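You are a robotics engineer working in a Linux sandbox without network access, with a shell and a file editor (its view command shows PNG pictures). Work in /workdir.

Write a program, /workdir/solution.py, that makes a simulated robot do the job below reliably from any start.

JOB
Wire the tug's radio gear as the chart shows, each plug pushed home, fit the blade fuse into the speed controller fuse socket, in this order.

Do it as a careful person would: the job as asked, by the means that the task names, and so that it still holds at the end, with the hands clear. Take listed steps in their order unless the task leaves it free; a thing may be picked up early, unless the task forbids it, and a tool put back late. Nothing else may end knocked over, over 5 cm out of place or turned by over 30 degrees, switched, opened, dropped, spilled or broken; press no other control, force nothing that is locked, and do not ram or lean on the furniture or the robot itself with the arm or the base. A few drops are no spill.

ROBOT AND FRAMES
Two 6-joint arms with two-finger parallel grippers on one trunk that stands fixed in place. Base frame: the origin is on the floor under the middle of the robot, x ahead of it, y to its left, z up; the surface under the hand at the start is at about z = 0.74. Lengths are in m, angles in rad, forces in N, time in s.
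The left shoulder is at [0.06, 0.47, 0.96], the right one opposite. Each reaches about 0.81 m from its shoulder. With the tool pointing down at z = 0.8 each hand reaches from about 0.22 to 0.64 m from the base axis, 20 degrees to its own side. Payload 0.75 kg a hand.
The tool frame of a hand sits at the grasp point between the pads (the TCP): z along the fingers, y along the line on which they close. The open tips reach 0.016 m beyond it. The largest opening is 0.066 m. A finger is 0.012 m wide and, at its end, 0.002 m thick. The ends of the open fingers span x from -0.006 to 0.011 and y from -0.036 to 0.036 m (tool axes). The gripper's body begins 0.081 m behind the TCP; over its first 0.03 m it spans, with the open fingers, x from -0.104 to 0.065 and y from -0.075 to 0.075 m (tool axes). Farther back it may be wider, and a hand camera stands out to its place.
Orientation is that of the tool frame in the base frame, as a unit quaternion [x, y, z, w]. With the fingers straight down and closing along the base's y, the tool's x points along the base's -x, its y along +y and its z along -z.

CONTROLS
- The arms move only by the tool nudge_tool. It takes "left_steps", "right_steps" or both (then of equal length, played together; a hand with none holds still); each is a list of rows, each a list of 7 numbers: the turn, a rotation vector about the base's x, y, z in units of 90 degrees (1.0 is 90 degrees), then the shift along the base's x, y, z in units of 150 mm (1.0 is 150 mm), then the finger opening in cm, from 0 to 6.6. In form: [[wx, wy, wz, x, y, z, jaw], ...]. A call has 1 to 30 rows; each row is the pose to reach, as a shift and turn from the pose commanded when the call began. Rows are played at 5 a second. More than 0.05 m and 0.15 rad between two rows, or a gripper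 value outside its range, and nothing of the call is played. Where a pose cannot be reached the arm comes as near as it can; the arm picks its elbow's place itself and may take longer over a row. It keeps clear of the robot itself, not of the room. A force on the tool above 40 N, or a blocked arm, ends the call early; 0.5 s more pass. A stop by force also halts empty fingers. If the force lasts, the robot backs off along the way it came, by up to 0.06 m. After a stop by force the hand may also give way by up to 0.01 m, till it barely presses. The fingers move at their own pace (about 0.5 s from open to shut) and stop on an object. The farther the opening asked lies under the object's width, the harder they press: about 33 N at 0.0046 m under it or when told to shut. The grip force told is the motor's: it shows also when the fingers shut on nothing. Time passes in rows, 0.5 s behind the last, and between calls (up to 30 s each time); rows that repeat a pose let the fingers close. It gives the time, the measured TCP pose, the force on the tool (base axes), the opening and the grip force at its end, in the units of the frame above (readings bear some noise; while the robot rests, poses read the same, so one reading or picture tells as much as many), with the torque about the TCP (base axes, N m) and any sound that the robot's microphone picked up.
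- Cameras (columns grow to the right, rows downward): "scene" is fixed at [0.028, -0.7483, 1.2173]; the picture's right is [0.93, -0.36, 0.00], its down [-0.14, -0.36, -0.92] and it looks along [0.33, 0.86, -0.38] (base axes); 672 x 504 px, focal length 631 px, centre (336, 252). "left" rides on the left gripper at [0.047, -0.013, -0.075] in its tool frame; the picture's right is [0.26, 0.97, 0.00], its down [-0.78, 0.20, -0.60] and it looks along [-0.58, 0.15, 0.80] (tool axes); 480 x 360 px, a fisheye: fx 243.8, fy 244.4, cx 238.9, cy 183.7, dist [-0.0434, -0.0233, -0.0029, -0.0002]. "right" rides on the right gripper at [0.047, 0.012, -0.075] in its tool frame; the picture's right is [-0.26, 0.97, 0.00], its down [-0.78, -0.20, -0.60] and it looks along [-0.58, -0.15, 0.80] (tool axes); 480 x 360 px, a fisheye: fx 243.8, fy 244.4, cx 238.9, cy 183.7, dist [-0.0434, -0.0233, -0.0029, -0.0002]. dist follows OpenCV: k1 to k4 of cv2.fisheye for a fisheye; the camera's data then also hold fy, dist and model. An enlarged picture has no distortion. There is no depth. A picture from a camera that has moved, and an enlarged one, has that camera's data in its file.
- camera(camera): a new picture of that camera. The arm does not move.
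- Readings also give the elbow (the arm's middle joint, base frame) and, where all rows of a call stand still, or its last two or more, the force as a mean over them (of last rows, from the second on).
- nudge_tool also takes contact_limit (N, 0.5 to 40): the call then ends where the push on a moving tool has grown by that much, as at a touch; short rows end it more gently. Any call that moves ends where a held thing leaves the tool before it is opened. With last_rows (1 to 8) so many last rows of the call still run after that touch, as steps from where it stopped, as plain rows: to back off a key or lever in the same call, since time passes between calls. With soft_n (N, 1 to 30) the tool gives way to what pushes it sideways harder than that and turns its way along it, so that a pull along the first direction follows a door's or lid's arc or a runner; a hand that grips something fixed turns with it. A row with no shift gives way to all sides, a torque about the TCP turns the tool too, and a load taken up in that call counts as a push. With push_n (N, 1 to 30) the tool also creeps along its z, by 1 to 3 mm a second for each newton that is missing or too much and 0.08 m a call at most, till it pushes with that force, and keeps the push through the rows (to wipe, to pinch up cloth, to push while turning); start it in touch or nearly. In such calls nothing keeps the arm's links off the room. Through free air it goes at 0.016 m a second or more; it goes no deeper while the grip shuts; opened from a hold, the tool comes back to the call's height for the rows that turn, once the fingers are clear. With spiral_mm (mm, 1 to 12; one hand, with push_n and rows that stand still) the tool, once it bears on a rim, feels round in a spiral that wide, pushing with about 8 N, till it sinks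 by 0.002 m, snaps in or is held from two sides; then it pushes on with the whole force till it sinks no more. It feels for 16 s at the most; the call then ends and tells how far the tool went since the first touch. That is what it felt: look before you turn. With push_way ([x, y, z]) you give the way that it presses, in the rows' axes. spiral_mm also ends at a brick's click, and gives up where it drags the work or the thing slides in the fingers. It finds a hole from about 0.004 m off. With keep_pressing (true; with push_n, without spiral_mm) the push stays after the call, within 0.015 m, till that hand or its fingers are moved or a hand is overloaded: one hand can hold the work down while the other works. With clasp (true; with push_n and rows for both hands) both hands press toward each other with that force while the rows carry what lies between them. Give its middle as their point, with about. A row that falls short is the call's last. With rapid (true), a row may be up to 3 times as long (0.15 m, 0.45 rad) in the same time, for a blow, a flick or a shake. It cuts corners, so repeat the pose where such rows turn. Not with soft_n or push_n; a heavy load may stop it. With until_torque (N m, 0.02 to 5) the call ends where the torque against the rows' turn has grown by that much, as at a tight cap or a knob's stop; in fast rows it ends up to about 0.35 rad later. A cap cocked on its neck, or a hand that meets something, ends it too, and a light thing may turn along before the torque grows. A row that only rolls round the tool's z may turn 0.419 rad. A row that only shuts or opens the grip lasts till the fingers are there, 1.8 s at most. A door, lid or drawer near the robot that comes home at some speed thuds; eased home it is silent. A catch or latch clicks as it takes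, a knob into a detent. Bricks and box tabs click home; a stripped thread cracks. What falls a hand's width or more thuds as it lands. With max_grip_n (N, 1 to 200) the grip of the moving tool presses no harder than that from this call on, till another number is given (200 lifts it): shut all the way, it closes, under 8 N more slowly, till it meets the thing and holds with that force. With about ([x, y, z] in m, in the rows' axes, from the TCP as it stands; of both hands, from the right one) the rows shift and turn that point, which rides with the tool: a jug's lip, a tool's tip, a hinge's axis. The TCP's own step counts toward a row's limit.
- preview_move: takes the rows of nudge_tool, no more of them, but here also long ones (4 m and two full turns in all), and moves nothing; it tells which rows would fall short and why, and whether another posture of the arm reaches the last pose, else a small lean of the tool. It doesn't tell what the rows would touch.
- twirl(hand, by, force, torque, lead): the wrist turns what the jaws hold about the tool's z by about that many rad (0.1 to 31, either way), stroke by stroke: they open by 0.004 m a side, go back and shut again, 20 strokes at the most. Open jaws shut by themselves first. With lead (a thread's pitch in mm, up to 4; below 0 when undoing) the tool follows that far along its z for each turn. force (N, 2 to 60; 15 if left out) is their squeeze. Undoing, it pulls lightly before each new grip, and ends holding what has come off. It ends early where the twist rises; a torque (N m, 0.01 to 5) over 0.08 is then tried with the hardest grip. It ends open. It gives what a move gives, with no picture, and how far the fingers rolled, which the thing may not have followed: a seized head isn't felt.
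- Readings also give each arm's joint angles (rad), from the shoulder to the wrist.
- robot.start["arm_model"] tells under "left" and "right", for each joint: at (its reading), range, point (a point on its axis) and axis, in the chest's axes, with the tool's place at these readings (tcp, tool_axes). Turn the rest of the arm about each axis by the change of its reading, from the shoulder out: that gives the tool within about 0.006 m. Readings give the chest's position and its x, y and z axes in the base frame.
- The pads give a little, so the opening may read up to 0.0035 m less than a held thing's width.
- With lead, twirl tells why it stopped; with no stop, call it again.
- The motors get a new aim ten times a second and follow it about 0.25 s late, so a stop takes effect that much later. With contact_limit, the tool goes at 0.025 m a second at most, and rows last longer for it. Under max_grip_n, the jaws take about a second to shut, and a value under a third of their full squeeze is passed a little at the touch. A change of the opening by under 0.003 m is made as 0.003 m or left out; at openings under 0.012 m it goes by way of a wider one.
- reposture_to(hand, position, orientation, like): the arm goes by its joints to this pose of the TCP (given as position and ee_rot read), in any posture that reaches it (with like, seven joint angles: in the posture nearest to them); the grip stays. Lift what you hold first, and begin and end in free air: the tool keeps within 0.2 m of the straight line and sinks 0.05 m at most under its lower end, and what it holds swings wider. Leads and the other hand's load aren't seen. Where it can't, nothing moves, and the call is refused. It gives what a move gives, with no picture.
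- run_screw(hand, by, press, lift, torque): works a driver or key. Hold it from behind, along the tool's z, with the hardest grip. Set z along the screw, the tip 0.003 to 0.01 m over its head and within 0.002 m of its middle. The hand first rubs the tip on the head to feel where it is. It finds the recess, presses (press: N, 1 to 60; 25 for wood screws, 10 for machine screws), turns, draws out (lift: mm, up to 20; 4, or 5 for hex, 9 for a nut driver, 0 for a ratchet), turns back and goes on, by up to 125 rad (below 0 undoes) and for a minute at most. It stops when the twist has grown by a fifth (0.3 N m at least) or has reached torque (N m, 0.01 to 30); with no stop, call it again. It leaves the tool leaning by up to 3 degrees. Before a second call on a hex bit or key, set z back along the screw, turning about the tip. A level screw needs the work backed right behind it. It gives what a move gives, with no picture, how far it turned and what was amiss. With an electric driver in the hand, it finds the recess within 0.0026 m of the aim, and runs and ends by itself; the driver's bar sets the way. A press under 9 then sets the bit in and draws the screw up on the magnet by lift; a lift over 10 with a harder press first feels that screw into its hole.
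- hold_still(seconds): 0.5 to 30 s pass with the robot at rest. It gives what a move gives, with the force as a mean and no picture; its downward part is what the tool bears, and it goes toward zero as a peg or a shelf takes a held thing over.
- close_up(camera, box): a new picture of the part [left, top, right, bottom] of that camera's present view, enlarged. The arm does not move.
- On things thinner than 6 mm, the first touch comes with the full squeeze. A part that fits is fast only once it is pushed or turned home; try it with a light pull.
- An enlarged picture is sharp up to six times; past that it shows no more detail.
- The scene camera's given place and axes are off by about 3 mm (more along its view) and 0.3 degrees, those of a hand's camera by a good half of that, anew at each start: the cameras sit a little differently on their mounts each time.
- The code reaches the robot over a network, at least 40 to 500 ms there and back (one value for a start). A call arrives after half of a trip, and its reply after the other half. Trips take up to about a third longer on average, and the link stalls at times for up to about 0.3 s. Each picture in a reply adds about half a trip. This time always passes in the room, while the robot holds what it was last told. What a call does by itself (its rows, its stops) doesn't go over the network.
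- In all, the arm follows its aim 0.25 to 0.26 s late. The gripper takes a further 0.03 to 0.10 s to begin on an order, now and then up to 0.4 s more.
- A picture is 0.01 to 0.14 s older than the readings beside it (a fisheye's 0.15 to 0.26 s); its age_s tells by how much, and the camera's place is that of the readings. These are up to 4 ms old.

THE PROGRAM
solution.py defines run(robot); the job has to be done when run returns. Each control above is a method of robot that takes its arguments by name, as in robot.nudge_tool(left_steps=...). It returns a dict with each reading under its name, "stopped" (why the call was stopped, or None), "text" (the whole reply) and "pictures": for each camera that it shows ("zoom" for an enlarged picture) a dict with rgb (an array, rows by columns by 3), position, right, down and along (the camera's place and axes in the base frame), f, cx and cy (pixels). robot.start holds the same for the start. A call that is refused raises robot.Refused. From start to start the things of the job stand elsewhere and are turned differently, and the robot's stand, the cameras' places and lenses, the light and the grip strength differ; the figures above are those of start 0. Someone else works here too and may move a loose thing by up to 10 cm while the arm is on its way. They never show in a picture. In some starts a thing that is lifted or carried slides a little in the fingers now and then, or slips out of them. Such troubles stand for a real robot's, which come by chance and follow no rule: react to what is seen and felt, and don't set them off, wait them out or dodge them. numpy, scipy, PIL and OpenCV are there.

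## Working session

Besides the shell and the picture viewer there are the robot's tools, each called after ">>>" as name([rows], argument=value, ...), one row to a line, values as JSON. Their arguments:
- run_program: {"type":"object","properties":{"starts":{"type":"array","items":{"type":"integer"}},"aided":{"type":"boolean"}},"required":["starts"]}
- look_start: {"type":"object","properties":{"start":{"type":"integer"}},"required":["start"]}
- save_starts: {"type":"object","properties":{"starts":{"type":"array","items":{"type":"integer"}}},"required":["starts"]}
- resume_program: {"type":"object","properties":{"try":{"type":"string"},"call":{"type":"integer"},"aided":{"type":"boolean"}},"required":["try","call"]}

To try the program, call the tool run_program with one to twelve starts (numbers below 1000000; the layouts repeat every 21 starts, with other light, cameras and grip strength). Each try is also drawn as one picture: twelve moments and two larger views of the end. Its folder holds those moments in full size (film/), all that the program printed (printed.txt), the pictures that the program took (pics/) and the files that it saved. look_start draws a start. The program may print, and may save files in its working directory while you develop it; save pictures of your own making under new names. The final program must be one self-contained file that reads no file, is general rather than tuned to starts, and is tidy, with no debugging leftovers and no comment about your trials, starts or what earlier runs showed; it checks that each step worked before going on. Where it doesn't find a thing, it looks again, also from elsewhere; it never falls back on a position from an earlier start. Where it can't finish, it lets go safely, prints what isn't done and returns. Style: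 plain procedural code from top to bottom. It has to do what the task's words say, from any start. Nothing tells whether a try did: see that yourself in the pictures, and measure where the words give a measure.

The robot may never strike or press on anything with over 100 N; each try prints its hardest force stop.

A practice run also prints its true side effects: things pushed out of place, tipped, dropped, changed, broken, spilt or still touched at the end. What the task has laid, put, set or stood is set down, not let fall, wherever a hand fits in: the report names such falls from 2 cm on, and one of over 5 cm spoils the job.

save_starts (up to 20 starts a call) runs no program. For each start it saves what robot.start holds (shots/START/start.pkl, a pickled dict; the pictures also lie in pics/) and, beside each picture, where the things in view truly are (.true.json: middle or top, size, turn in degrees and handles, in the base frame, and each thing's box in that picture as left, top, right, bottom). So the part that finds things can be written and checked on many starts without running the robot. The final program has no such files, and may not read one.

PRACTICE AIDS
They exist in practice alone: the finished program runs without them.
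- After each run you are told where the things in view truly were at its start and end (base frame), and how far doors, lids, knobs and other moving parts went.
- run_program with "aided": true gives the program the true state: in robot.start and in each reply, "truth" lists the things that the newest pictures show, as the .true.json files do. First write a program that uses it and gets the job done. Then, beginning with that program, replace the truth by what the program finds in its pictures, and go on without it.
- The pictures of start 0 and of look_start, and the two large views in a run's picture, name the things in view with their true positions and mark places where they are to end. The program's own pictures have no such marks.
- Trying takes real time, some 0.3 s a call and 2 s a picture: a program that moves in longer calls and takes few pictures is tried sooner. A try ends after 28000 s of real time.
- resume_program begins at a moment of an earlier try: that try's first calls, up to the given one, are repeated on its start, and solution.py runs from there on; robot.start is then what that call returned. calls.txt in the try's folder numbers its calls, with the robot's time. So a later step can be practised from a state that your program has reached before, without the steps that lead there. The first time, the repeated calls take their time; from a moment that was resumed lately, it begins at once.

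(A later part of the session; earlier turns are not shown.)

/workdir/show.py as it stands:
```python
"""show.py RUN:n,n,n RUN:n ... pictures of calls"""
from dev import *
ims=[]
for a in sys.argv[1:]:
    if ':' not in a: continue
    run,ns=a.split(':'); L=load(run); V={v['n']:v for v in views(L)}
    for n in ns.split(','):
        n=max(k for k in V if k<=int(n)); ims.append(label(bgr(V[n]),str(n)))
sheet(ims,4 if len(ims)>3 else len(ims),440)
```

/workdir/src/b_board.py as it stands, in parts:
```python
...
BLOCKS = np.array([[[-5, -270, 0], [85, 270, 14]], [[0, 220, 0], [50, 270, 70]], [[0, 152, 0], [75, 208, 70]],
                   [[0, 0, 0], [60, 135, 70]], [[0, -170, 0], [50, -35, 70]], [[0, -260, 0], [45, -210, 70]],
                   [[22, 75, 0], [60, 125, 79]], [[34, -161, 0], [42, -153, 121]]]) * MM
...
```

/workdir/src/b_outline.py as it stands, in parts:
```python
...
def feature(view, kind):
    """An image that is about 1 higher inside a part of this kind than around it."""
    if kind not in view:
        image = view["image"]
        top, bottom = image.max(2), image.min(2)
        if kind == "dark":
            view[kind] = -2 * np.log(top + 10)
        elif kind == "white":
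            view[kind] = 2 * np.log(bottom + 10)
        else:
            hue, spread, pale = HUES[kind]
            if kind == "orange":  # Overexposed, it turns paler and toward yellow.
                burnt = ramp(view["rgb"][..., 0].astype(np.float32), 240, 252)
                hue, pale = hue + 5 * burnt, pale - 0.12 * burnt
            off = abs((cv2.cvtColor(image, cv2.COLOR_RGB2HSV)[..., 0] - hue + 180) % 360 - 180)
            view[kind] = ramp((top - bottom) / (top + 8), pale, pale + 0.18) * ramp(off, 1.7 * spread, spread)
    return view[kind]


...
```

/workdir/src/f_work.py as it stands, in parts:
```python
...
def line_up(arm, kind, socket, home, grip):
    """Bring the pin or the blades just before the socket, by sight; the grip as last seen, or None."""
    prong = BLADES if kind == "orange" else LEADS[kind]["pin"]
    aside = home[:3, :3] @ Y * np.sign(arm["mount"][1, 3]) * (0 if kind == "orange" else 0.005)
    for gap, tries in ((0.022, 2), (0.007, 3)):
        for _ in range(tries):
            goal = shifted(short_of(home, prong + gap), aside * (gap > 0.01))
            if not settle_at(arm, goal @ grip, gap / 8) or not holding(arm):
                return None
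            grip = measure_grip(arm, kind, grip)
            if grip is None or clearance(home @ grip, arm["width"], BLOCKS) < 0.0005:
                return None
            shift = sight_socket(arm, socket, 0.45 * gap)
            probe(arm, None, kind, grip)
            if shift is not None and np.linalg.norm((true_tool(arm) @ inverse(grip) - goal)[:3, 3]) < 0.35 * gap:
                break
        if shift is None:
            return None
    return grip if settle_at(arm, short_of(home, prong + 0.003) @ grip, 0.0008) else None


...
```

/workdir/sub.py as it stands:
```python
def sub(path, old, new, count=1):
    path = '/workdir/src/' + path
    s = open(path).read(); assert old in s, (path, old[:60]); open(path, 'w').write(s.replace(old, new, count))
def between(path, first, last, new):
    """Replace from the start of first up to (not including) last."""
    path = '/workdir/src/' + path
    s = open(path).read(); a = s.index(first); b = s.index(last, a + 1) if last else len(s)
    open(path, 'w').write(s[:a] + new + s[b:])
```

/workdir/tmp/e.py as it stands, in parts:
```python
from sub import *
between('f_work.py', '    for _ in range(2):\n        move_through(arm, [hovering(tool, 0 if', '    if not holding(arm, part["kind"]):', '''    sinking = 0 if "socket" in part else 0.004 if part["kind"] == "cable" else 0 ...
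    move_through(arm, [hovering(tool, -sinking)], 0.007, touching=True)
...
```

```bash
cd /workdir && python3 - <<'E'
from sub import *
sub('b_outline.py','''# Overexposed, it turns paler and toward yellow.''','''# Overexposed, it turns paler and its hue strays.''')
sub('b_outline.py','hue, pale = hue + 5 * burnt, pale - 0.12 * burnt','hue, spread, pale = hue + 2 * burnt, spread + 3 * burnt, pale - 0.14 * burnt')
sub('f_work.py','arm["width"], BLOCKS) < 0.0005:','arm["width"], BLOCKS) < 0:')
E
sed -n '/^\[171\]/,/^\[200\]/p' runs/031_start36/notes.txt | grep -v land | cut -c1-120; sed -n '/^\[14[0-9]\] MOVE/,/^\[171\]/p' runs/031_start36/notes.txt | grep -v land | cut -c1-120;  sed -n '/^\[462\]/,/^\[491\]/p' runs/031_start30/notes.txt | grep -v land | cut -c1-120
```

```text
[171] ENTER red BATT roll 0.0 pitch 23.2
[173]   push 0 0.0 [-9.8 -0.4 -0.7] [-6.  3. -7.]
[174]   push 1.2 0.0 [-9.7 -0.9 -0.4] [  7. -11.  -6.]
[175]   push 2.5 0.0 [-9.7 -0.9 -0.5] [-10.   5.  -0.]
[176]   push 3.8 0.0 [-9.6 -0.9 -0. ] [-13.   6.  -1.]
[177]   push 5.0 0.0 [-9.6 -0.9  0.1] [-17.   8.   3.]
[178]   push 6.2 0.0 [-9.4 -1.1  0. ] [-13.   3.   4.]
[179]   push 7.5 0.0 [-9.3 -2.  -0.2] [-4. -8. -1.]
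[180]   push 8.8 0.0 [-9.4 -1.9 -0.1] [-20.   7.  -4.]
[181]   push 10.0 0.0 [-9.1 -1.7  1. ] [-11.   0.  -4.]
[182]   push 11.2 0.0 [-8.3 -2.7  1.2] [-14.  -1.   5.]
[183] RESULT red BATT False
[183]     truth-est [-0.2  0.2 -2.4] at [-23. 110.  39.] tilt 81 est 89.8
[186]   held [0.  4.5 0.4] [-0.3422 -0.2081 -0.9616] 0.481
[187]   socket [-1.4  1.4  0.2] 0.9861
[187]     truth-est [-0.4  0.8 -1.3] at [-44. 108.  41.] tilt 81 est 85.7
[193]   held [0.  4.6 0.4] [ 0.7  0.2 -1.9] 0.6076
[194]   socket [ 0.9724 -0.2473 -0.4337] 0.8542
[194]     truth-est [-0.9  0.7 -0.2] at [-32. 113.  41.] tilt 86 est 85.6
[199] ENTER red BATT roll 0.0 pitch 32.3
[149] MOVE left red [-0.124  -0.1326] BATT -0.0583 
[152] again [2.6 3.  2.1] [-0.  -2.3  0.2] 0.0089 1.0
[152] grip 2.2 pitch 28 inset 2.0 open 0.027 width 0.015 lean 20.0
[154] again [-1.9  0.3 -0. ] [-0.      0.4157  0.2185] 0.0088 1.0
[155] down [-1.9  2.7 -0.9]
[156] shut 0.0138
[161]   held [ 0.  -6.8 -0.5] [-3.1  0.1  0.7] 0.443
[162]   socket [-3.   3.6 -1.7] 1.0
[162]     truth-est [-0.6  0.1 -1.9] at [-47. 105.  41.] tilt 90 est 96.9
[168]   held [-0.   2.1 -0.2] [-0.4254 -0.1854 -0.2412] 0.4937
[169]   socket [ 1.3 -1.4  0.6] 0.8958
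[169]     truth-est [ 0.4  0.5 -1.6] at [-32. 114.  39.] tilt 82 est 87.9
[462] ENTER yellow motor IN roll 0.0 pitch 19.8
[464]   push 0 0.0 [-6.6 -0.4  0. ] [-12.   9.   4.]
[465]   push 0 0.0 [-6.5 -0.5  0.1] [-10.   9.   3.]
[466]   push 1.2 0.0 [-6.3 -0.5  0.1] [-12.   8.   3.]
[467]   push 2.5 0.0 [-5.8 -0.1  0.4] [-13.   9.   1.]
[468]   push 3.8 0.0 [-5.1 -0.5  0.5] [ 2. -6. -4.]
[469]   push 3.8 0.0 [-4.8 -0.4  0.4] [-10.   4.   4.]
[470]   push 5.0 0.0 [-3.3 -0.8  1.1] [-19.  12.   2.]
[471]   push 5.0 0.0 [-2.8 -0.7  1.1] [-20.  11.   3.]
[472]   push 6.2 0.0 [-2.6 -0.7  0.8] [-10.   2.   5.]
[473]   push 7.5 0.0 [-2.4 -0.9  0.6] [-8. -0.  5.]
[474]   push 8.8 0.0 [-2.4 -1.   0.6] [-20.  10.   2.]
[475]   push 10.0 0.0 [-2.1 -1.2  1.9] [-20.   9.   3.]
[476]   push 11.2 0.0 [-1.9 -1.5  1.6] [-11.  -3.   6.]
[477]   push 12.5 0.0 [-1.9 -1.5  1.4] [-17.   2.   6.]
[478]   push 13.8 0.0 [-1.6 -1.4  1.3] [-18.   2.   5.]
[479]   push 15.0 0.0 [-1.4 -1.9  1.3] [-30.  12.   3.]
[480]   push 16.2 0.0 [-1.2 -1.8  1.3] [-26.   7.   5.]
[481]   push 16.2 -0.7 [-0.9 -1.7  1.2] [-22.   2.   5.]
[482]   push 16.2 -1.4 [-0.8 -1.7  1.1] [-22.   3.   4.]
[483]   push 16.2 -2.1 [-0.6 -1.7  0.9] [-20.   2.   6.]
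[484]   push 16.2 -2.8 [-0.5 -1.7  0.8] [-22.   4.   5.]
[485]   push 16.2 -1.0 [-0.4 -1.7  0.7] [-26.   8.   3.]
[486]   push 16.2 1.0 [ 0.3 -1.9  3.2] [-26.   9.  -3.]
[487]   push 16.2 1.0 [ 2.  -1.5  2.9] [-21.   2.   4.]
[488]   push 15.8 1.0 [ 2.2 -1.5  2.8] [-25.   7.   5.]
[489]   push 17.0 1.0 [ 3.  -1.2  2.9] [-30.  12.   3.]
[490]   push 17.0 1.0 [ 3.5 -1.2  2.8] [-30.  14.   3.]
[491] RESULT yellow motor IN False
```

```bash
cd /workdir && grep -H "  held " runs/03[01]*/notes.txt | awk '$NF<0.66' | cut -c6-100; ./py show.py 031_start36:161,168,186,193
```

```text
030_start20/notes.txt:[178]   held [ 0.  -1.6 -0.3] [-4.2  0.4  0.7] 0.481
030_start20/notes.txt:[286]   held [0.     0.2989 0.3667] [-0.   0.2 -2. ] 0.6456
030_start3/notes.txt:[103]   held [-0.     -0.2948 -0.1851] [-1.5  0.2 -0.7] 0.6456
030_start3/notes.txt:[108]   held [-0.      0.5467 -0.3286] [-0.0485 -0.1381 -0.1584] 0.5443
030_start4/notes.txt:[221]   held [-0.      0.0502 -0.4446] [1.9 0.2 0.1] 0.6203
030_start4/notes.txt:[226]   held [0.  1.  0.1] [ 0.1529  0.0464 -0.5484] 0.6456
030_start6/notes.txt:[64]   held [-0.  -1.  -0.3] [-0.1469 -0.1138  0.5392] 0.5443
030_start6/notes.txt:[454]   held [0.  3.1 0.4] [-3.   0.  -4.8] 0.6203
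030_start7/notes.txt:[257]   held [-0.      0.6369 -0.5754] [-1.1  0.2 -0.4] 0.5316
030_start7/notes.txt:[263]   held [0.     0.2371 0.0382] [ 0.0988  0.0442 -0.211 ] 0.5696
030_start7/notes.txt:[432]   held [-0.      0.1038 -0.7528] [-0.1 -0.3 -1.4] 0.6456
030_start7/notes.txt:[439]   held [-0.     -0.1779 -0.1713] [ 0.1773 -0.0845 -0.1375] 0.6456
030_start9/notes.txt:[171]   held [-0.     -0.5224 -0.0169] [-0.6 -0.  -1.4] 0.6203
030_start9/notes.txt:[176]   held [-0.      0.787  -0.1142] [ 0.2991 -0.0834 -0.5801] 0.5696
031_start17/notes.txt:[111]   held [-0.     -0.167  -0.1185] [ 0.0663 -0.0607 -0.0503] 0.5823
031_start17/notes.txt:[117]   held [-0.      0.7956 -0.1228] [ 0.1054 -0.0033 -0.4499] 0.6329
031_start17/notes.txt:[391]   held [ 0.     -0.0169 -0.0528] [-0.1418  0.0188  0.1565] 0.6329
031_start22/notes.txt:[520]   held [-0.     -0.3425 -0.2574] [-0.028   0.2206 -0.8822] 0.6203
031_start3/notes.txt:[100]   held [-0.  -2.8  0.3] [-0.4565  0.2661  0.2233] 0.6076
031_start3/notes.txt:[105]   held [0.     0.972  0.0643] [ 0.038   0.0197 -0.4534] 0.5949
031_start30/notes.txt:[162]   held [ 0.     -0.5622  0.4503] [-0.5 -0.1 -1.6] 0.4937
031_start30/notes.txt:[169]   held [ 0.     -0.7653  0.0696] [0.1405 0.0181 0.0995] 0.481
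031_start30/notes.txt:[175]   held [-0.      0.9853 -0.1669] [ 0.24   -0.0912 -0.597 ] 0.5316
031_start30/notes.txt:[391]   held [ 0.     -0.7781 -0.0145] [ 0.2962 -0.0714 -0.1448] 0.6329
031_start30/notes.txt:[394]   held [ 0.      0.6315 -0.1004] [ 0.0884 -0.0703 -0.2376] 0.6582
031_start31/notes.txt:[171]   held [-0.     -0.6395  0.0556] [ 0.3192 -0.0528 -0.1781] 0.5823
031_start31/notes.txt:[176]   held [-0.      0.2329  0.0326] [ 0.1557 -0.0804 -0.2943] 0.557
031_start31/notes.txt:[180]   held [ 0.     -0.2486 -0.0203] [0.0421 0.0006 0.0833] 0.5443
031_start32/notes.txt:[104]   held [-0.      0.2165 -0.2222] [-0.1758  0.2686 -0.347 ] 0.5823
031_start35/notes.txt:[120]   held [ 0.     -0.7132 -0.1182] [-0.0002 -0.0515  0.2525] 0.5823
031_start36/notes.txt:[161]   held [ 0.  -6.8 -0.5] [-3.1  0.1  0.7] 0.443
031_start36/notes.txt:[168]   held [-0.   2.1 -0.2] [-0.4254 -0.1854 -0.2412] 0.4937
031_start36/notes.txt:[186]   held [0.  4.5 0.4] [-0.3422 -0.2081 -0.9616] 0.481
031_start36/notes.txt:[193]   held [0.  4.6 0.4] [ 0.7  0.2 -1.9] 0.6076
031_start37/notes.txt:[468]   held [-0.      0.2492 -0.8019] [ 0.6484  0.0686 -0.4876] 0.6076
031_start37/notes.txt:[474]   held [ 0.      0.1424 -0.1034] [ 0.1631  0.0098 -0.3356] 0.6076
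031_start41/notes.txt:[108]   held [0.  1.1 1.1] [ 1.1  0.1 -2.3] 0.6076
031_start41/notes.txt:[446]   held [-0.  -1.1 -0.5] [ 0.059   0.2356 -0.1589] 0.5696
031_start41/notes.txt:[452]   held [-0.      0.6125 -0.0191] [ 0.0319 -0.0463 -0.1987] 0.557
```

View /workdir/tmp/a.png

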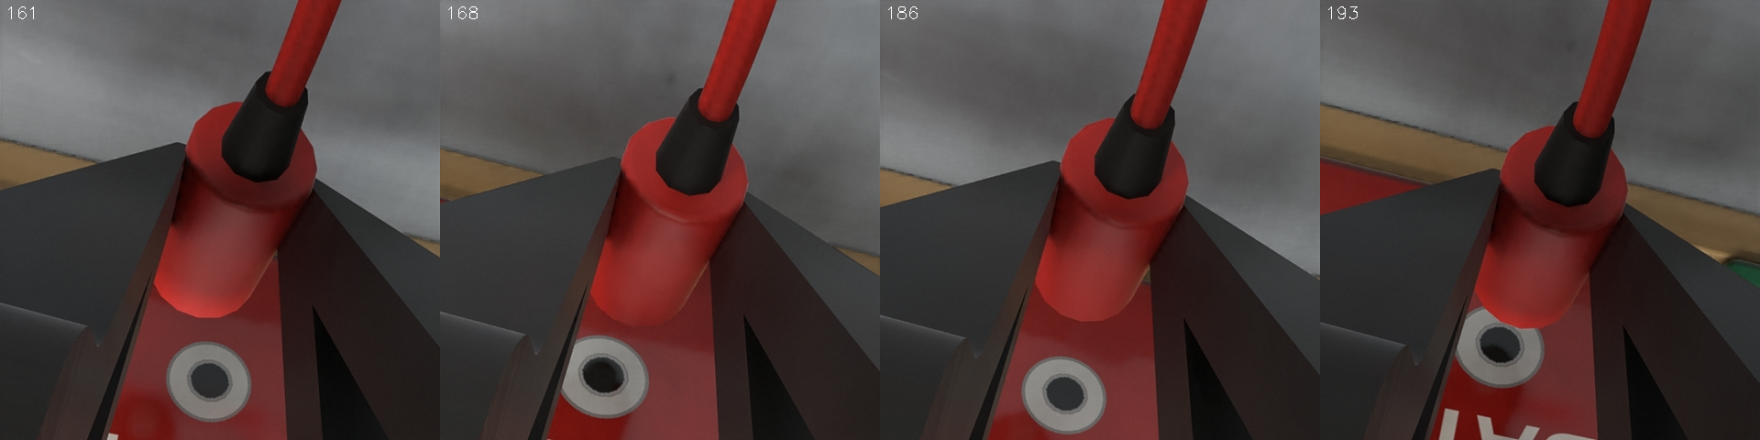

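```bash
cd /workdir && ls && wc -l src/*.py && cat final.py && cat src/a_base.py
```

```text
build.sh
dev.py
ev
final.py
geo1.py
geo2.py
geo3.py
geo4.py
geo5.py
grips.py
hand.py
last
mk
mont.py
old
pics
pushes.py
py
rp.py
runs
shots
show.py
solution.py
src
start0
sub.py
surv.py
t1.py
t10.py
t11.py
t12.py
t13.py
t14.py
t15.py
t16.py
t17.py
t18.py
t19.py
t2.py
t20.py
t21.py
t22.py
t23.py
t24.py
t25.py
t26.py
t27.py
t28.py
t29.py
t3.py
t4.py
t5.py
t6.py
t7.py
t8.py
t9.py
tmp
x1.py
x10.py
x11.py
x12.py
x2.py
x3.py
x4.py
x5.py
x6.py
x7.py
x8.py
x9.py
xcommon.py
xcont.py
xlib.py
xlog.py
xres.py
  118 src/a_base.py
  146 src/b_board.py
  119 src/b_outline.py
  125 src/b_parts.py
  165 src/c_arm.py
  249 src/d_sight.py
  253 src/e_plan.py
  477 src/f_work.py
 1652 total
"""Build the final solution.py from src: the notes and probes are left out."""
import glob, re, ast
text = "".join(open(f).read() for f in sorted(glob.glob('/workdir/src/*.py')))
text = "\n".join(l for l in text.split("\n") if not re.match(r"\s*(note|probe)\(", l))
ast.parse(text)
open('/workdir/solution.py', 'w').write(text)
tree = ast.parse(text)
defined = {n.name for n in tree.body if isinstance(n, ast.FunctionDef)} | {t.id for n in tree.body if isinstance(n, ast.Assign) for x in n.targets for t in ast.walk(x) if isinstance(t, ast.Name)}
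used = {n.id for n in ast.walk(tree) if isinstance(n, ast.Name) and isinstance(n.ctx, ast.Load)}
print(len(text.split("\n")), "lines; unused:", defined - used, "; longest", max(map(len, text.split("\n"))))
import builtins, symtable
def walk(t):
    for s in t.get_symbols():
        if s.is_global() and s.is_referenced() and s.get_name() not in defined and not hasattr(builtins, s.get_name()) and s.get_name() not in ('np','cv2','itertools','Image','ImageDraw','ImageFont','least_squares','Rotation'):
            print("UNDEFINED", s.get_name(), "in", t.get_name())
        if t.get_type().name.lower() == 'function' and s.is_local() and not s.is_referenced() and not s.is_free() and s.get_name() != '_' and not any(s.get_name() in [q.get_name() for q in c.get_symbols()] for c in t.get_children()):
            print("unused local", s.get_name(), "in", t.get_name())
    for c in t.get_children(): walk(c)
walk(symtable.symtable(text, 's', 'exec'))
import itertools

import cv2
import numpy as np
from PIL import Image, ImageDraw, ImageFont
from scipy.optimize import least_squares
from scipy.spatial.transform import Rotation

MM = 0.001
DEG = np.pi / 180
HANDS = ("left", "right")
X, Y, Z = np.eye(3)
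CHANCE = np.random.default_rng(0)


# ---------------------------------------------------------------- geometry

def unit(v):
    v = np.asarray(v, float)
    return v / np.linalg.norm(v, axis=-1, keepdims=True)


def turn(vector):
    return Rotation.from_rotvec(np.array(vector, float)).as_matrix()


def turn_vector(matrix):
    return Rotation.from_matrix(matrix[:3, :3]).as_rotvec()


def pose(rotation=np.eye(3), position=(0, 0, 0)):
    result = np.eye(4)
    result[:3, :3], result[:3, 3] = rotation, position
    return result


def inverse(frame):
    return pose(frame[:3, :3].T, -frame[:3, :3].T @ frame[:3, 3])


def place(frame, points):
    return np.asarray(points, float) @ frame[:3, :3].T + frame[:3, 3]


def shifted(frame, shift):
    return pose(frame[:3, :3], frame[:3, 3] + shift)


def raised(frame, height):
    return shifted(frame, max(height - frame[2, 3], 0) * Z)


def varied(frame, change):
    """The frame turned about its own origin by change[:3] and shifted by change[3:]."""
    return pose(turn(change[:3]) @ frame[:3, :3], frame[:3, 3] + change[3:6])


def wrap(angle):
    return (angle + np.pi) % (2 * np.pi) - np.pi


# ---------------------------------------------------------------- cameras

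def camera_pose(view):
    axes = np.array([view["right"], view["down"], view["along"]], float).T
    return pose(Rotation.from_matrix(axes).as_matrix(), view["position"])


def fisheye_radius(view, angle):
    return angle * np.polyval(list(view["dist"])[::-1] + [1], angle ** 2)


def pixels(view, points):
    """Where points given in the camera's frame show in the picture."""
    x, y, z = np.moveaxis(np.asarray(points, float), -1, 0)
    if view.get("model") == "fisheye":
        radius = np.hypot(x, y) + 1e-12
        scale = fisheye_radius(view, np.minimum(np.arctan2(radius, z), 1.35)) / radius
    else:
        scale = 1 / np.maximum(z, 1e-4)
    return np.stack([view["f"] * scale * x + view["cx"],
                     view.get("fy", view["f"]) * scale * y + view["cy"]], -1)


def rays(view, spots):
    """Unit sight lines, in the camera's frame, through pixels."""
    spots = np.asarray(spots, float)
    x = (spots[..., 0] - view["cx"]) / view["f"]
    y = (spots[..., 1] - view["cy"]) / view.get("fy", view["f"])
    if view.get("model") != "fisheye":
        return unit(np.stack([x, y, np.ones_like(x)], -1))
    radius = np.hypot(x, y) + 1e-12
    angles = np.linspace(0, 1.35, 400)
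    angle = np.interp(radius, fisheye_radius(view, angles), angles)
    return np.stack([np.sin(angle) * x / radius, np.sin(angle) * y / radius, np.cos(angle)], -1)


def in_picture(view, spots, margin=2):
    height, width = view["rgb"].shape[:2]
    inside = ((spots[..., 0] >= margin) & (spots[..., 0] < width - margin)
              & (spots[..., 1] >= margin) & (spots[..., 1] < height - margin))
    if view.get("model") == "fisheye":
        inside &= np.hypot(spots[..., 0] - view["cx"], spots[..., 1] - view["cy"]) < 0.95 * view["f"]
    return inside


def sample(image, spots):
    spots = np.asarray(spots, np.float32)
    return cv2.remap(image, spots[..., 0], spots[..., 1], cv2.INTER_LINEAR, borderMode=cv2.BORDER_REPLICATE)


def meet_plane(origin, directions, point, normal):
    return origin + directions * (np.dot(point - origin, normal) / (directions @ normal))[..., None]


def peak_offset(before, top, after):
    bend = before - 2 * top + after
    return np.where(bend < -1e-9, np.clip(0.5 * (before - after) / np.minimum(bend, -1e-9), -0.5, 0.5), 0)
```

```bash
cd /workdir && cat src/b_board.py src/b_outline.py src/b_parts.py
```

```text
# ---------------------------------------------------------------- the gear
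# Board frame: the origin is on the table under the middle of the units' front
# faces, x points into the faces, y to the left, z up.

SOCKET_Z, TOP_Z = 0.042, 0.070
SOCKETS = {"motor IN": 0.245, "battery OUT": 0.180, "BATT": 0.113, "MOTOR": 0.068, "SIGNAL": 0.023,
           "CH1": -0.058, "CH2": -0.103, "CH3": -0.148, "servo IN": -0.235}
CHART = {"red": ("battery OUT", "BATT"), "yellow": ("motor IN", "MOTOR"),
         "blue": ("SIGNAL", "CH2"), "green": ("CH1", "servo IN"), "orange": ("fuse",)}
FUSE_SOCKET = np.array([0.040, 0.035, TOP_Z])
# The board, the five units, the heat sink and the aerial, each as two opposite corners.
BLOCKS = np.array([[[-5, -270, 0], [85, 270, 14]], [[0, 220, 0], [50, 270, 70]], [[0, 152, 0], [75, 208, 70]],
                   [[0, 0, 0], [60, 135, 70]], [[0, -170, 0], [50, -35, 70]], [[0, -260, 0], [45, -210, 70]],
                   [[22, 75, 0], [60, 125, 79]], [[34, -161, 0], [42, -153, 121]]]) * MM

# Lettering in mm: text, y of its middle, width, height.
FRONT_WORDS = [("IN", 245, 13.6, 10.9), ("OUT", 179.7, 32, 10.8), ("BATT", 111.9, 38.3, 10.7),
               ("MOTOR", 68.4, 37.6, 7.6), ("SIGNAL", 23, 38.2, 7.5), ("CH1", -57, 27, 11),
               ("CH2", -103, 29.1, 10.9), ("CH3", -147.9, 29.2, 10.9), ("IN", -235, 13.6, 10.9)]
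TOP_WORDS = [("MOTOR", 245.5, 38.1, 7.6), ("7.2 V", 180.1, 32.9, 10), ("SPEED", 106.8, 36.4, 7.7),
             ("CONTROLLER", 49, 73.9, 7.7), ("RECEIVER", -103.2, 69.1, 10), ("SERVO", -234.9, 39.4, 8.3)]
FINE = 0.125


def canvas(width, height):
    """Coordinates in mm, to the right and downward, of a finely drawn patch."""
    axes = [(np.arange(n) - (n - 1) / 2) * FINE for n in (8 * int(round(s / FINE / 8)) for s in (width, height))]
    return np.meshgrid(*axes)


def lettering(text, u, v, width, height):
    sheet = Image.new("L", (1000, 200))
    ImageDraw.Draw(sheet).text((20, 20), text, fill=255, font=ImageFont.load_default(size=100), stroke_width=3)
    ink = np.pad(np.asarray(sheet.crop(sheet.getbbox()), np.float32) / 255, 1)
    rows, columns = ink.shape
    return sample(ink, np.stack([u / width * (columns - 2) + (columns - 1) / 2,
                                 v / height * (rows - 2) + (rows - 1) / 2], -1))


def board_marks():
    """The white marks on the gear: name, middle, the way down in the patch, the patch."""
    marks = []
    for name, y in SOCKETS.items():
        radius = np.hypot(*canvas(19, 19))
        marks.append((name, (0, y, SOCKET_Z), -Z, (radius < 7.2) & (radius > (3.5 if y > 0.05 else 2.5))))
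    for words, x, z, down in ((FRONT_WORDS, 0, 0.060, -Z), (TOP_WORDS, 0.009, TOP_Z, -X)):
        for text, y, width, height in words:
            patch = lettering(text, *canvas(width + 2, height + 4), width, height)
            marks.append(("word " + text, (x, y * MM, z), down, patch))
    u, v = canvas(45, 27)
    v = v - 1
    label = (abs(u) < 20.1) & (v < 9.4) & ~((abs(abs(u) - 8) < 4.7) & (abs(v) < 1.25))
    marks.append(("fuse label", FUSE_SOCKET + MM * X, -X, label * (1 - lettering("FUSE", u, v + 11.5, 23, 6))))
    return [(name, np.array(middle), down, patch.astype(np.float32)) for name, middle, down, patch in marks]


MARKS = board_marks()


def match_mark(view, white, camera, mark, reach, step):
    """The best matches of a mark within reach of its expected place: (score, sight line)."""
    _, middle, down, patch = mark
    to_camera = inverse(camera)
    sight = middle - camera[:3, 3]
    facing = np.dot(unit(sight), np.cross(-Y, down))
    if facing < 0.2 or not in_picture(view, pixels(view, place(to_camera, middle)), 0):
        return []
    pixel = np.linalg.norm(sight) / view["f"] / step
    patch = cv2.resize(patch, None, fx=FINE * MM / step, fy=FINE * MM / step, interpolation=cv2.INTER_AREA)
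    patch = cv2.GaussianBlur(patch, (0, 0), sigmaX=max(0.5, 0.6 * pixel), sigmaY=max(0.5, 0.6 * pixel / facing))
    extra = np.ceil(np.array([reach / max(facing, 0.5), reach]) / step).astype(int) + 1
    v, u = [(np.arange(n) - (n - 1) / 2) * step for n in patch.shape + 2 * extra]
    grid = middle + u[None, :, None] * -Y + v[:, None, None] * down
    seen = sample(white, pixels(view, place(to_camera, grid)))
    scores = cv2.matchTemplate(seen, patch, cv2.TM_CCOEFF_NORMED)
    tops = (scores == cv2.dilate(scores, np.ones((5, 5)))) & (scores > 0.62)
    found = []
    for row, column in np.argwhere(tops[1:-1, 1:-1]) + 1:
        dv = row - extra[0] + peak_offset(*scores[row - 1:row + 2, column])
        du = column - extra[1] + peak_offset(*scores[row, column - 1:column + 2])
        found.append((scores[row, column], unit(place(to_camera, middle + step * (du * -Y + dv * down)))))
    return sorted(found, key=lambda match: -match[0])[:3]


def whiteness(view, camera, step):
    blur = 0.4 * step * view["f"] / max(np.hypot(camera[0, 3], camera[2, 3] - SOCKET_Z), 0.05)
    return cv2.GaussianBlur(view["rgb"].min(2).astype(np.float32), (0, 0), max(blur, 0.3))


def fit_camera(prior, doubt, points, sights, errors, start=None):
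    """The camera pose that sees the points along the sight lines, held near a prior pose."""
    def misfit(change):
        seen = unit(place(inverse(varied(prior, change)), points))
        return np.r_[((seen - sights) / errors[:, None]).ravel(), 0.5 * change / np.repeat(doubt, 3)]

    first = np.zeros(6) if start is None else np.r_[turn_vector(start @ inverse(prior)), start[:3, 3] - prior[:3, 3]]
    fit = least_squares(misfit, first, loss="soft_l1", x_scale=np.repeat([0.01, 0.002], 3))
    return varied(prior, fit.x), np.linalg.norm(fit.fun[:-6].reshape(-1, 3), axis=1)


def search_board(view, prior, doubt):
    """A rough camera pose in the board frame, from the marks that agree with each other."""
    white = whiteness(view, prior, MM)
    index, scores, sights = [], [], []
    for i, mark in enumerate(MARKS):
        reach = min(0.06, 2 * (doubt[0] * np.linalg.norm(mark[1] - prior[:3, 3]) + doubt[1]))
        for score, sight in match_mark(view, white, prior, mark, reach, MM):
            index.append(i), scores.append(score), sights.append(sight)
    if len(set(index)) < 3:
        return None
    index, scores, sights = np.array(index), np.array(scores), np.array(sights)
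    points = np.array([MARKS[i][1] for i in index])
    ranges = np.linalg.norm(points - prior[:3, 3], axis=1)
    expected = unit(place(inverse(prior), points))
    best, chosen = 0, []
    for a, b in itertools.combinations(np.argsort(-scores)[:25], 2):
        if index[a] == index[b]:
            continue
        swing = Rotation.align_vectors(sights[[a, b]], expected[[a, b]])[0]
        misses = np.linalg.norm(swing.apply(expected) - sights, axis=1) * ranges
        votes = (scores - 0.5) * np.exp(-(misses / 0.005) ** 2)
        agreeing = [max(np.flatnonzero(index == i), key=votes.__getitem__) for i in set(index[misses < 0.007])]
        if votes[agreeing].sum() > best:
            best, chosen = votes[agreeing].sum(), agreeing
    if len(chosen) < 3:
        return None
    return fit_camera(prior, doubt, points[chosen], sights[chosen], MM / ranges[chosen])[0]


def refine_board(view, prior, doubt, start, reach=0.005):
    """The camera pose in the board frame, and the number of marks that fit it."""
    camera = start
    white = whiteness(view, start, 0.5 * MM)
    for radius in (reach, 0.002):
        found = [(mark, match) for mark in MARKS for match in match_mark(view, white, camera, mark, radius, 0.5 * MM)[:1]
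                 if match[0] > 0.72]
        if not found:
            return start, 0
        points = np.array([mark[1] for mark, _ in found])
        sights = np.array([match[1] for _, match in found])
        errors = np.array([(0.15 / view["f"] + 0.1 * MM / np.linalg.norm(mark[1] - camera[:3, 3]))
                           * (1 + 12 * max(0, 0.9 - match[0])) for mark, match in found])
        camera, misses = fit_camera(prior, doubt, points, sights, errors, camera)
    return camera, np.count_nonzero(misses < 4)


# ---------------------------------------------------------------- colours and outlines

# Hue and its spread in degrees, and the least saturation.
HUES = {"red": (1, 9, 0.25), "orange": (29, 7, 0.48), "yellow": (51, 6, 0.3), "green": (127, 8, 0.2),
        "blue": (221, 10, 0.22)}


def ramp(value, low, high):
    return np.clip((value - low) / (high - low), 0, 1)


def feature(view, kind):
    """An image that is about 1 higher inside a part of this kind than around it."""
    if kind not in view:
        image = view["image"]
        top, bottom = image.max(2), image.min(2)
        if kind == "dark":
            view[kind] = -2 * np.log(top + 10)
        elif kind == "white":
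            view[kind] = 2 * np.log(bottom + 10)
        else:
            hue, spread, pale = HUES[kind]
            if kind == "orange":  # Overexposed, it turns paler and its hue strays.
                burnt = ramp(view["rgb"][..., 0].astype(np.float32), 240, 252)
                hue, spread, pale = hue + 2 * burnt, spread + 3 * burnt, pale - 0.14 * burnt
            off = abs((cv2.cvtColor(image, cv2.COLOR_RGB2HSV)[..., 0] - hue + 180) % 360 - 180)
            view[kind] = ramp((top - bottom) / (top + 8), pale, pale + 0.18) * ramp(off, 1.7 * spread, spread)
    return view[kind]


def line_marks(kind, first, last, outward, count):
    """Outline marks of a straight edge: kind, point, direction along it, a direction out of the part."""
    first, last = np.array(first, float), np.array(last, float)
    return [(kind, first + share * (last - first), unit(last - first), outward)
            for share in (np.arange(count) + 0.5) / count]


def stack_marks(marks):
    return [np.array(column) for column in zip(*marks)]


def project_marks(view, frames, marks):
    """Pixels of outline marks, and their outward normals, for one pose in the camera's frame or many."""
    _, points, along, outward = marks
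    spots, ahead, out = [pixels(view, p @ np.swapaxes(frames[..., :3, :3], -1, -2) + frames[..., None, :3, 3])
                         for p in (points, points + 1e-4 * along, points + 1e-4 * outward)]
    normals = unit((ahead - spots)[..., ::-1] * [1, -1] + 1e-12)
    return spots, normals * np.sign(((out - spots) * normals).sum(-1, keepdims=True))


def shown(view, spots):
    """1 for the pixels that are in the picture and not masked, else 0."""
    return sample(view["open"], spots.reshape(-1, spots.shape[-2], 2)).reshape(spots.shape[:-1]) * in_picture(view, spots)


def contrast(view, kinds, spots, normals, width):
    """How much the picture looks like the part just inside each spot, and unlike it just outside."""
    result = np.zeros(spots.shape[:-1])
    for kind in set(kinds):
        mine, image = kinds == kind, feature(view, kind)
        step = width * normals[:, mine]
        result[:, mine] = sample(image, spots[:, mine] - step) - sample(image, spots[:, mine] + step)
    return np.clip(result, -0.3, 1) * shown(view, spots)


def edges_near(view, kinds, spots, normals, reach):
    """The offset of the best edge along each normal, in pixels, and a weight for it."""
    steps = np.arange(-reach - 2, reach + 3.0)
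    strip = spots + steps[:, None, None] * normals
    colours = sample(view["image"], strip)
    slope = np.linalg.norm(colours[2:] - colours[:-2], axis=2) / np.sqrt(20 + colours[1:-1].max(2))
    fits = contrast(view, kinds, strip[2:-2], np.broadcast_to(normals, strip[2:-2].shape), 3.5)
    tops = (slope[1:-1] >= slope[:-2]) & (slope[1:-1] >= slope[2:])
    strength = tops * np.minimum(slope[1:-1], 2.5) / 2.5 * np.maximum(fits, 0)
    best = np.argmax((strength + 0.01 * slope[1:-1] * (strength > 0)) * np.exp(-(steps[2:-2, None] / reach) ** 2), 0)
    each = np.arange(len(spots))
    offsets = steps[best + 2] + peak_offset(slope[best, each], slope[best + 1, each], slope[best + 2, each])
    return offsets, strength[best, each]


def changed(frame, changes):
    """The frame turned by changes[:3] and shifted by changes[3:], both in its own axes."""
    changes = np.asarray(changes, float)
    steps = np.zeros(changes.shape[:-1] + (4, 4))
    steps[..., :3, :3], steps[..., :3, 3], steps[..., 3, 3] = turn(changes[..., :3]), changes[..., 3:], 1
    return frame @ steps


def fit_outline(view, outline, prior, doubt, search=None):
    """The pose of a part whose outline best fits the picture, and the share of the outline that was seen.

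    The doubt of the prior pose and the search, a (span, count) for some of the six freedoms, are in the part's axes.
    """
    prior, doubt = inverse(view["pose"]) @ prior, np.array(doubt, float)
    scale = view["f"] / np.linalg.norm(prior[:3, 3])
    change = np.zeros(6)
    if search:
        spans = [np.linspace(-search[k][0], search[k][0], search[k][1]) if k in search else [0] for k in range(6)]
        tried = np.array(list(itertools.product(*spans)))
        marks = [column[::2] for column in stack_marks(outline(inverse(prior)[:3, 3]))]
        spots, normals = project_marks(view, changed(prior, tried), marks)
        scores = sum(contrast(view, marks[0], spots, normals, width * scale).mean(1) for width in (0.8 * MM, 1.8 * MM))
        change = tried[np.argmax(scores)]
    for reach in (2.0, 1.5, 1.0, 0.7, 0.5, 0.5):
        reach = int(max(3, reach * MM * scale))
        marks = stack_marks(outline(inverse(changed(prior, change))[:3, 3]))
        spots, normals = project_marks(view, changed(prior, change + 1e-5 * np.eye(7, 6, -1)), marks)
        slopes = ((spots[1:] - spots[0]) * normals[0]).sum(2).T / 1e-5
        offsets, strength = edges_near(view, marks[0], spots[0], normals[0], reach)
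        step, noise = np.zeros(6), 0.5 + 0.35 * MM * scale
        for softness in (3, 2, 1, 1):
            weights = strength / (1 + ((offsets - slopes @ step) / (softness * 0.2 * reach)) ** 2) / noise ** 2
            step = np.linalg.solve(slopes.T @ (weights[:, None] * slopes) + np.diag(doubt ** -2),
                                   slopes.T @ (weights * offsets) - change / doubt ** 2)
        change = change + step
    seen = (strength > 0.15) & (abs(offsets - slopes @ step) < 1 + 0.2 * MM * scale)
    return view["pose"] @ changed(prior, change), seen.sum() / max(shown(view, spots[0]).sum(), 0.5 * len(seen))


# ---------------------------------------------------------------- the parts
# The frame of a plug or of the fuse is in the middle of its body, with x toward
# the pin or the blades.

LEADS = {"red": {"radius": 0.0075, "pin": 0.010, "length": 0.22},
         "yellow": {"radius": 0.0075, "pin": 0.010, "length": 0.32},
         "blue": {"radius": 0.0065, "pin": 0.014, "length": 0.25},
         "green": {"radius": 0.0065, "pin": 0.014, "length": 0.31}}
HALF_BODY, SLEEVE, CABLE = 0.014, 0.010, 0.0018
FUSE, BLADES = np.array([0.0105, 0.0145, 0.0045]), 0.012
FINGERTIP = np.array([0.0081, 0, 0.0165])


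def arc_marks(kind, x, radius, angles, outward):
    """Outline marks on a circle about the x axis; outward is a share along the axis and one away from it."""
    rims = [np.array([0, np.cos(angle), np.sin(angle)]) for angle in angles]
    return [(kind, x * X + radius * rim, np.cross(X, rim), outward[0] * X + outward[1] * rim) for rim in rims]


def plug_outline(colour, eye):
    radius, off_axis, chamfer = 0.993 * LEADS[colour]["radius"], np.hypot(eye[1], eye[2]), 0.0006
    facing, side = np.arctan2(eye[2], eye[1]), np.arccos(min(radius / off_axis, 1))
    marks = []
    for angle in (facing - side, facing + side):
        rim = np.array([0, np.cos(angle), np.sin(angle)])
        marks += line_marks(colour, radius * rim - 0.013 * X, radius * rim + 0.013 * X, rim, 14)
        marks += line_marks("dark", 0.00355 * rim - 0.017 * X, 0.00277 * rim - 0.024 * X, rim, 6)
    near = facing + side * np.linspace(-0.8, 0.8, 16)
    far = facing + np.pi + np.outer([-1, 1], np.linspace(0.75, 1.3, 5)).ravel()
    for end in (-1, 1):
        endwise = abs(eye[0] - end * HALF_BODY) > 0.7 * off_axis
        circle = end * (HALF_BODY - chamfer * endwise), radius - chamfer * (not endwise)
        if end * eye[0] < HALF_BODY:
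            marks += arc_marks(colour, *circle, near, (end, 0))
        else:
            marks += arc_marks(colour, *circle, far, (0, 1))
    if eye[0] < -2 * HALF_BODY:
        marks += arc_marks(colour, -HALF_BODY, 0.00388, near[1::2], (0, -1))
        marks += arc_marks(colour, -HALF_BODY - SLEEVE, CABLE, near[3:-3:2], (1, 0))
    return marks


def fit_ring(view, socket, reach):
    """How far the printed ring of a socket shows from its place, and the share of its edges that was seen."""
    middle = np.array([0, SOCKETS[socket], SOCKET_Z])
    hole = 0.00325 if SOCKETS[socket] > 0.05 else 0.00225
    radii = np.array([hole, hole + 0.00075, 0.0069, 0.0075])
    rims = np.array([[0, np.cos(angle), np.sin(angle)] for angle in np.linspace(0, 2 * np.pi, 36, endpoint=False)])
    white = view["image"].min(2)
    shift = np.zeros(3)
    for across, count, depth, width in ((reach, 25, 0, 0.9), (1.0, 9, 3, 0.3), (0.4, 9, 4, 0.13), (0.12, 9, 1.2, 0.12)):
        spans = [np.linspace(-across, across, count)] * 2 + [np.linspace(-depth, depth, 9 if depth else 1)]
        tried = shift + MM * np.array(list(itertools.product(*spans))) @ [Y, Z, unit(middle - view["pose"][:3, 3])]
        circles = (radii + np.outer([1, -1], [1, 1, -1, -1]) * width * MM)[..., None, None] * rims
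        spots = pixels(view, place(inverse(view["pose"]), middle + tried[:, None] + circles.reshape(-1, 3)))
        light, dark = np.moveaxis(sample(white, spots).reshape(len(tried), 2, -1), 1, 0)
        steps = (light - dark) / (light + dark + 20)
        best = np.argmax((np.sign(steps) * np.sqrt(np.minimum(abs(steps), 0.3))).mean(1))
        shift = tried[best]
    return shift, np.mean(steps[best] > 0.03)


def label_outline(eye):
    """The white label with the two slots for the fuse."""
    marks = line_marks("white", [-0.0095, -0.02, 0], [-0.0095, 0.02, 0], -X, 16)
    for side in (-1, 1):
        marks += line_marks("white", [-0.0095, side * 0.02, 0], [0.01, side * 0.02, 0], side * Y, 6)
        for way in (-1, 1):
            middle = side * 0.008 * Y
            edge, end = middle + way * 0.00125 * X, middle + way * 0.0047 * Y
            marks += line_marks("dark", edge - 0.004 * Y, edge + 0.004 * Y, way * X, 6)
            marks += line_marks("dark", end - 0.001 * X, end + 0.001 * X, way * Y, 4)
    return marks


def fuse_outline(eye):
    """The edges between those faces of the fuse's body that show and those that do not."""
    marks = []
    for along, a, b in ((0, 1, 2), (1, 0, 2), (2, 0, 1)):
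        for sign_a, sign_b in itertools.product((-1, 1), repeat=2):
            if (sign_a * eye[a] > FUSE[a]) != (sign_b * eye[b] > FUSE[b]):
                outward = sign_a * np.eye(3)[a] + sign_b * np.eye(3)[b]
                middle, half = outward * (FUSE - 0.0002), np.eye(3)[along] * (FUSE - 0.001)
                marks += line_marks("orange", middle - half, middle + half, outward, int(FUSE[along] / 0.0007))
    return marks


def outline_of(kind):
    return fuse_outline if kind == "orange" else lambda eye: plug_outline(kind, eye)


def half_sizes(kind):
    """Half the length, width and height of what the fingers take."""
    if kind in LEADS:
        return np.array([HALF_BODY, LEADS[kind]["radius"], LEADS[kind]["radius"]])
    return {"orange": FUSE, "fuse sideways": FUSE[[1, 0, 2]] + BLADES / 2 * Y, "cable": np.array([0.006, CABLE, CABLE])}[kind]


def finger_outline(opening):
    marks = []
    for side in (-1, 1):
        rear = FINGERTIP + side * (opening / 2 - 0.0001) * Y
        outer, front = rear + side * 0.0021 * Y, rear + [-0.0096, -side * 0.0001, -0.0002]
        for corner, rise, outward in ((outer, [0.2, side * 0.442, -1], side * Y), (front, [-0.365, side * 0.103, -1], -X)):
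            marks += line_marks("dark", corner + 0.001 * np.array(rise), corner + 0.016 * np.array(rise), outward, 14)
        marks += line_marks("dark", 0.9 * rear + 0.1 * front, 0.1 * rear + 0.9 * front, Z, 10)
    return marks


def finger_corners(opening, heights):
    """Corners of the two fingers' sections at heights above the tips, in the tool frame."""
    return np.array([[[x, side * y, FINGERTIP[2] - h] for h in heights
                      for x in (FINGERTIP[0] + 0.2 * h, -0.0015 - 0.365 * h)
                      for y in (opening / 2, opening / 2 + 0.0021 + 0.442 * h)] for side in (-1, 1)])


def box_corners(box):
    return np.array(list(itertools.product(*np.transpose(box))))


def seated_block(colour, socket):
    radius = LEADS[colour]["radius"]
    return np.array([[-2 * HALF_BODY - SLEEVE, -radius, -radius], [0, radius, radius]]) + [0, SOCKETS[socket], SOCKET_Z]
```

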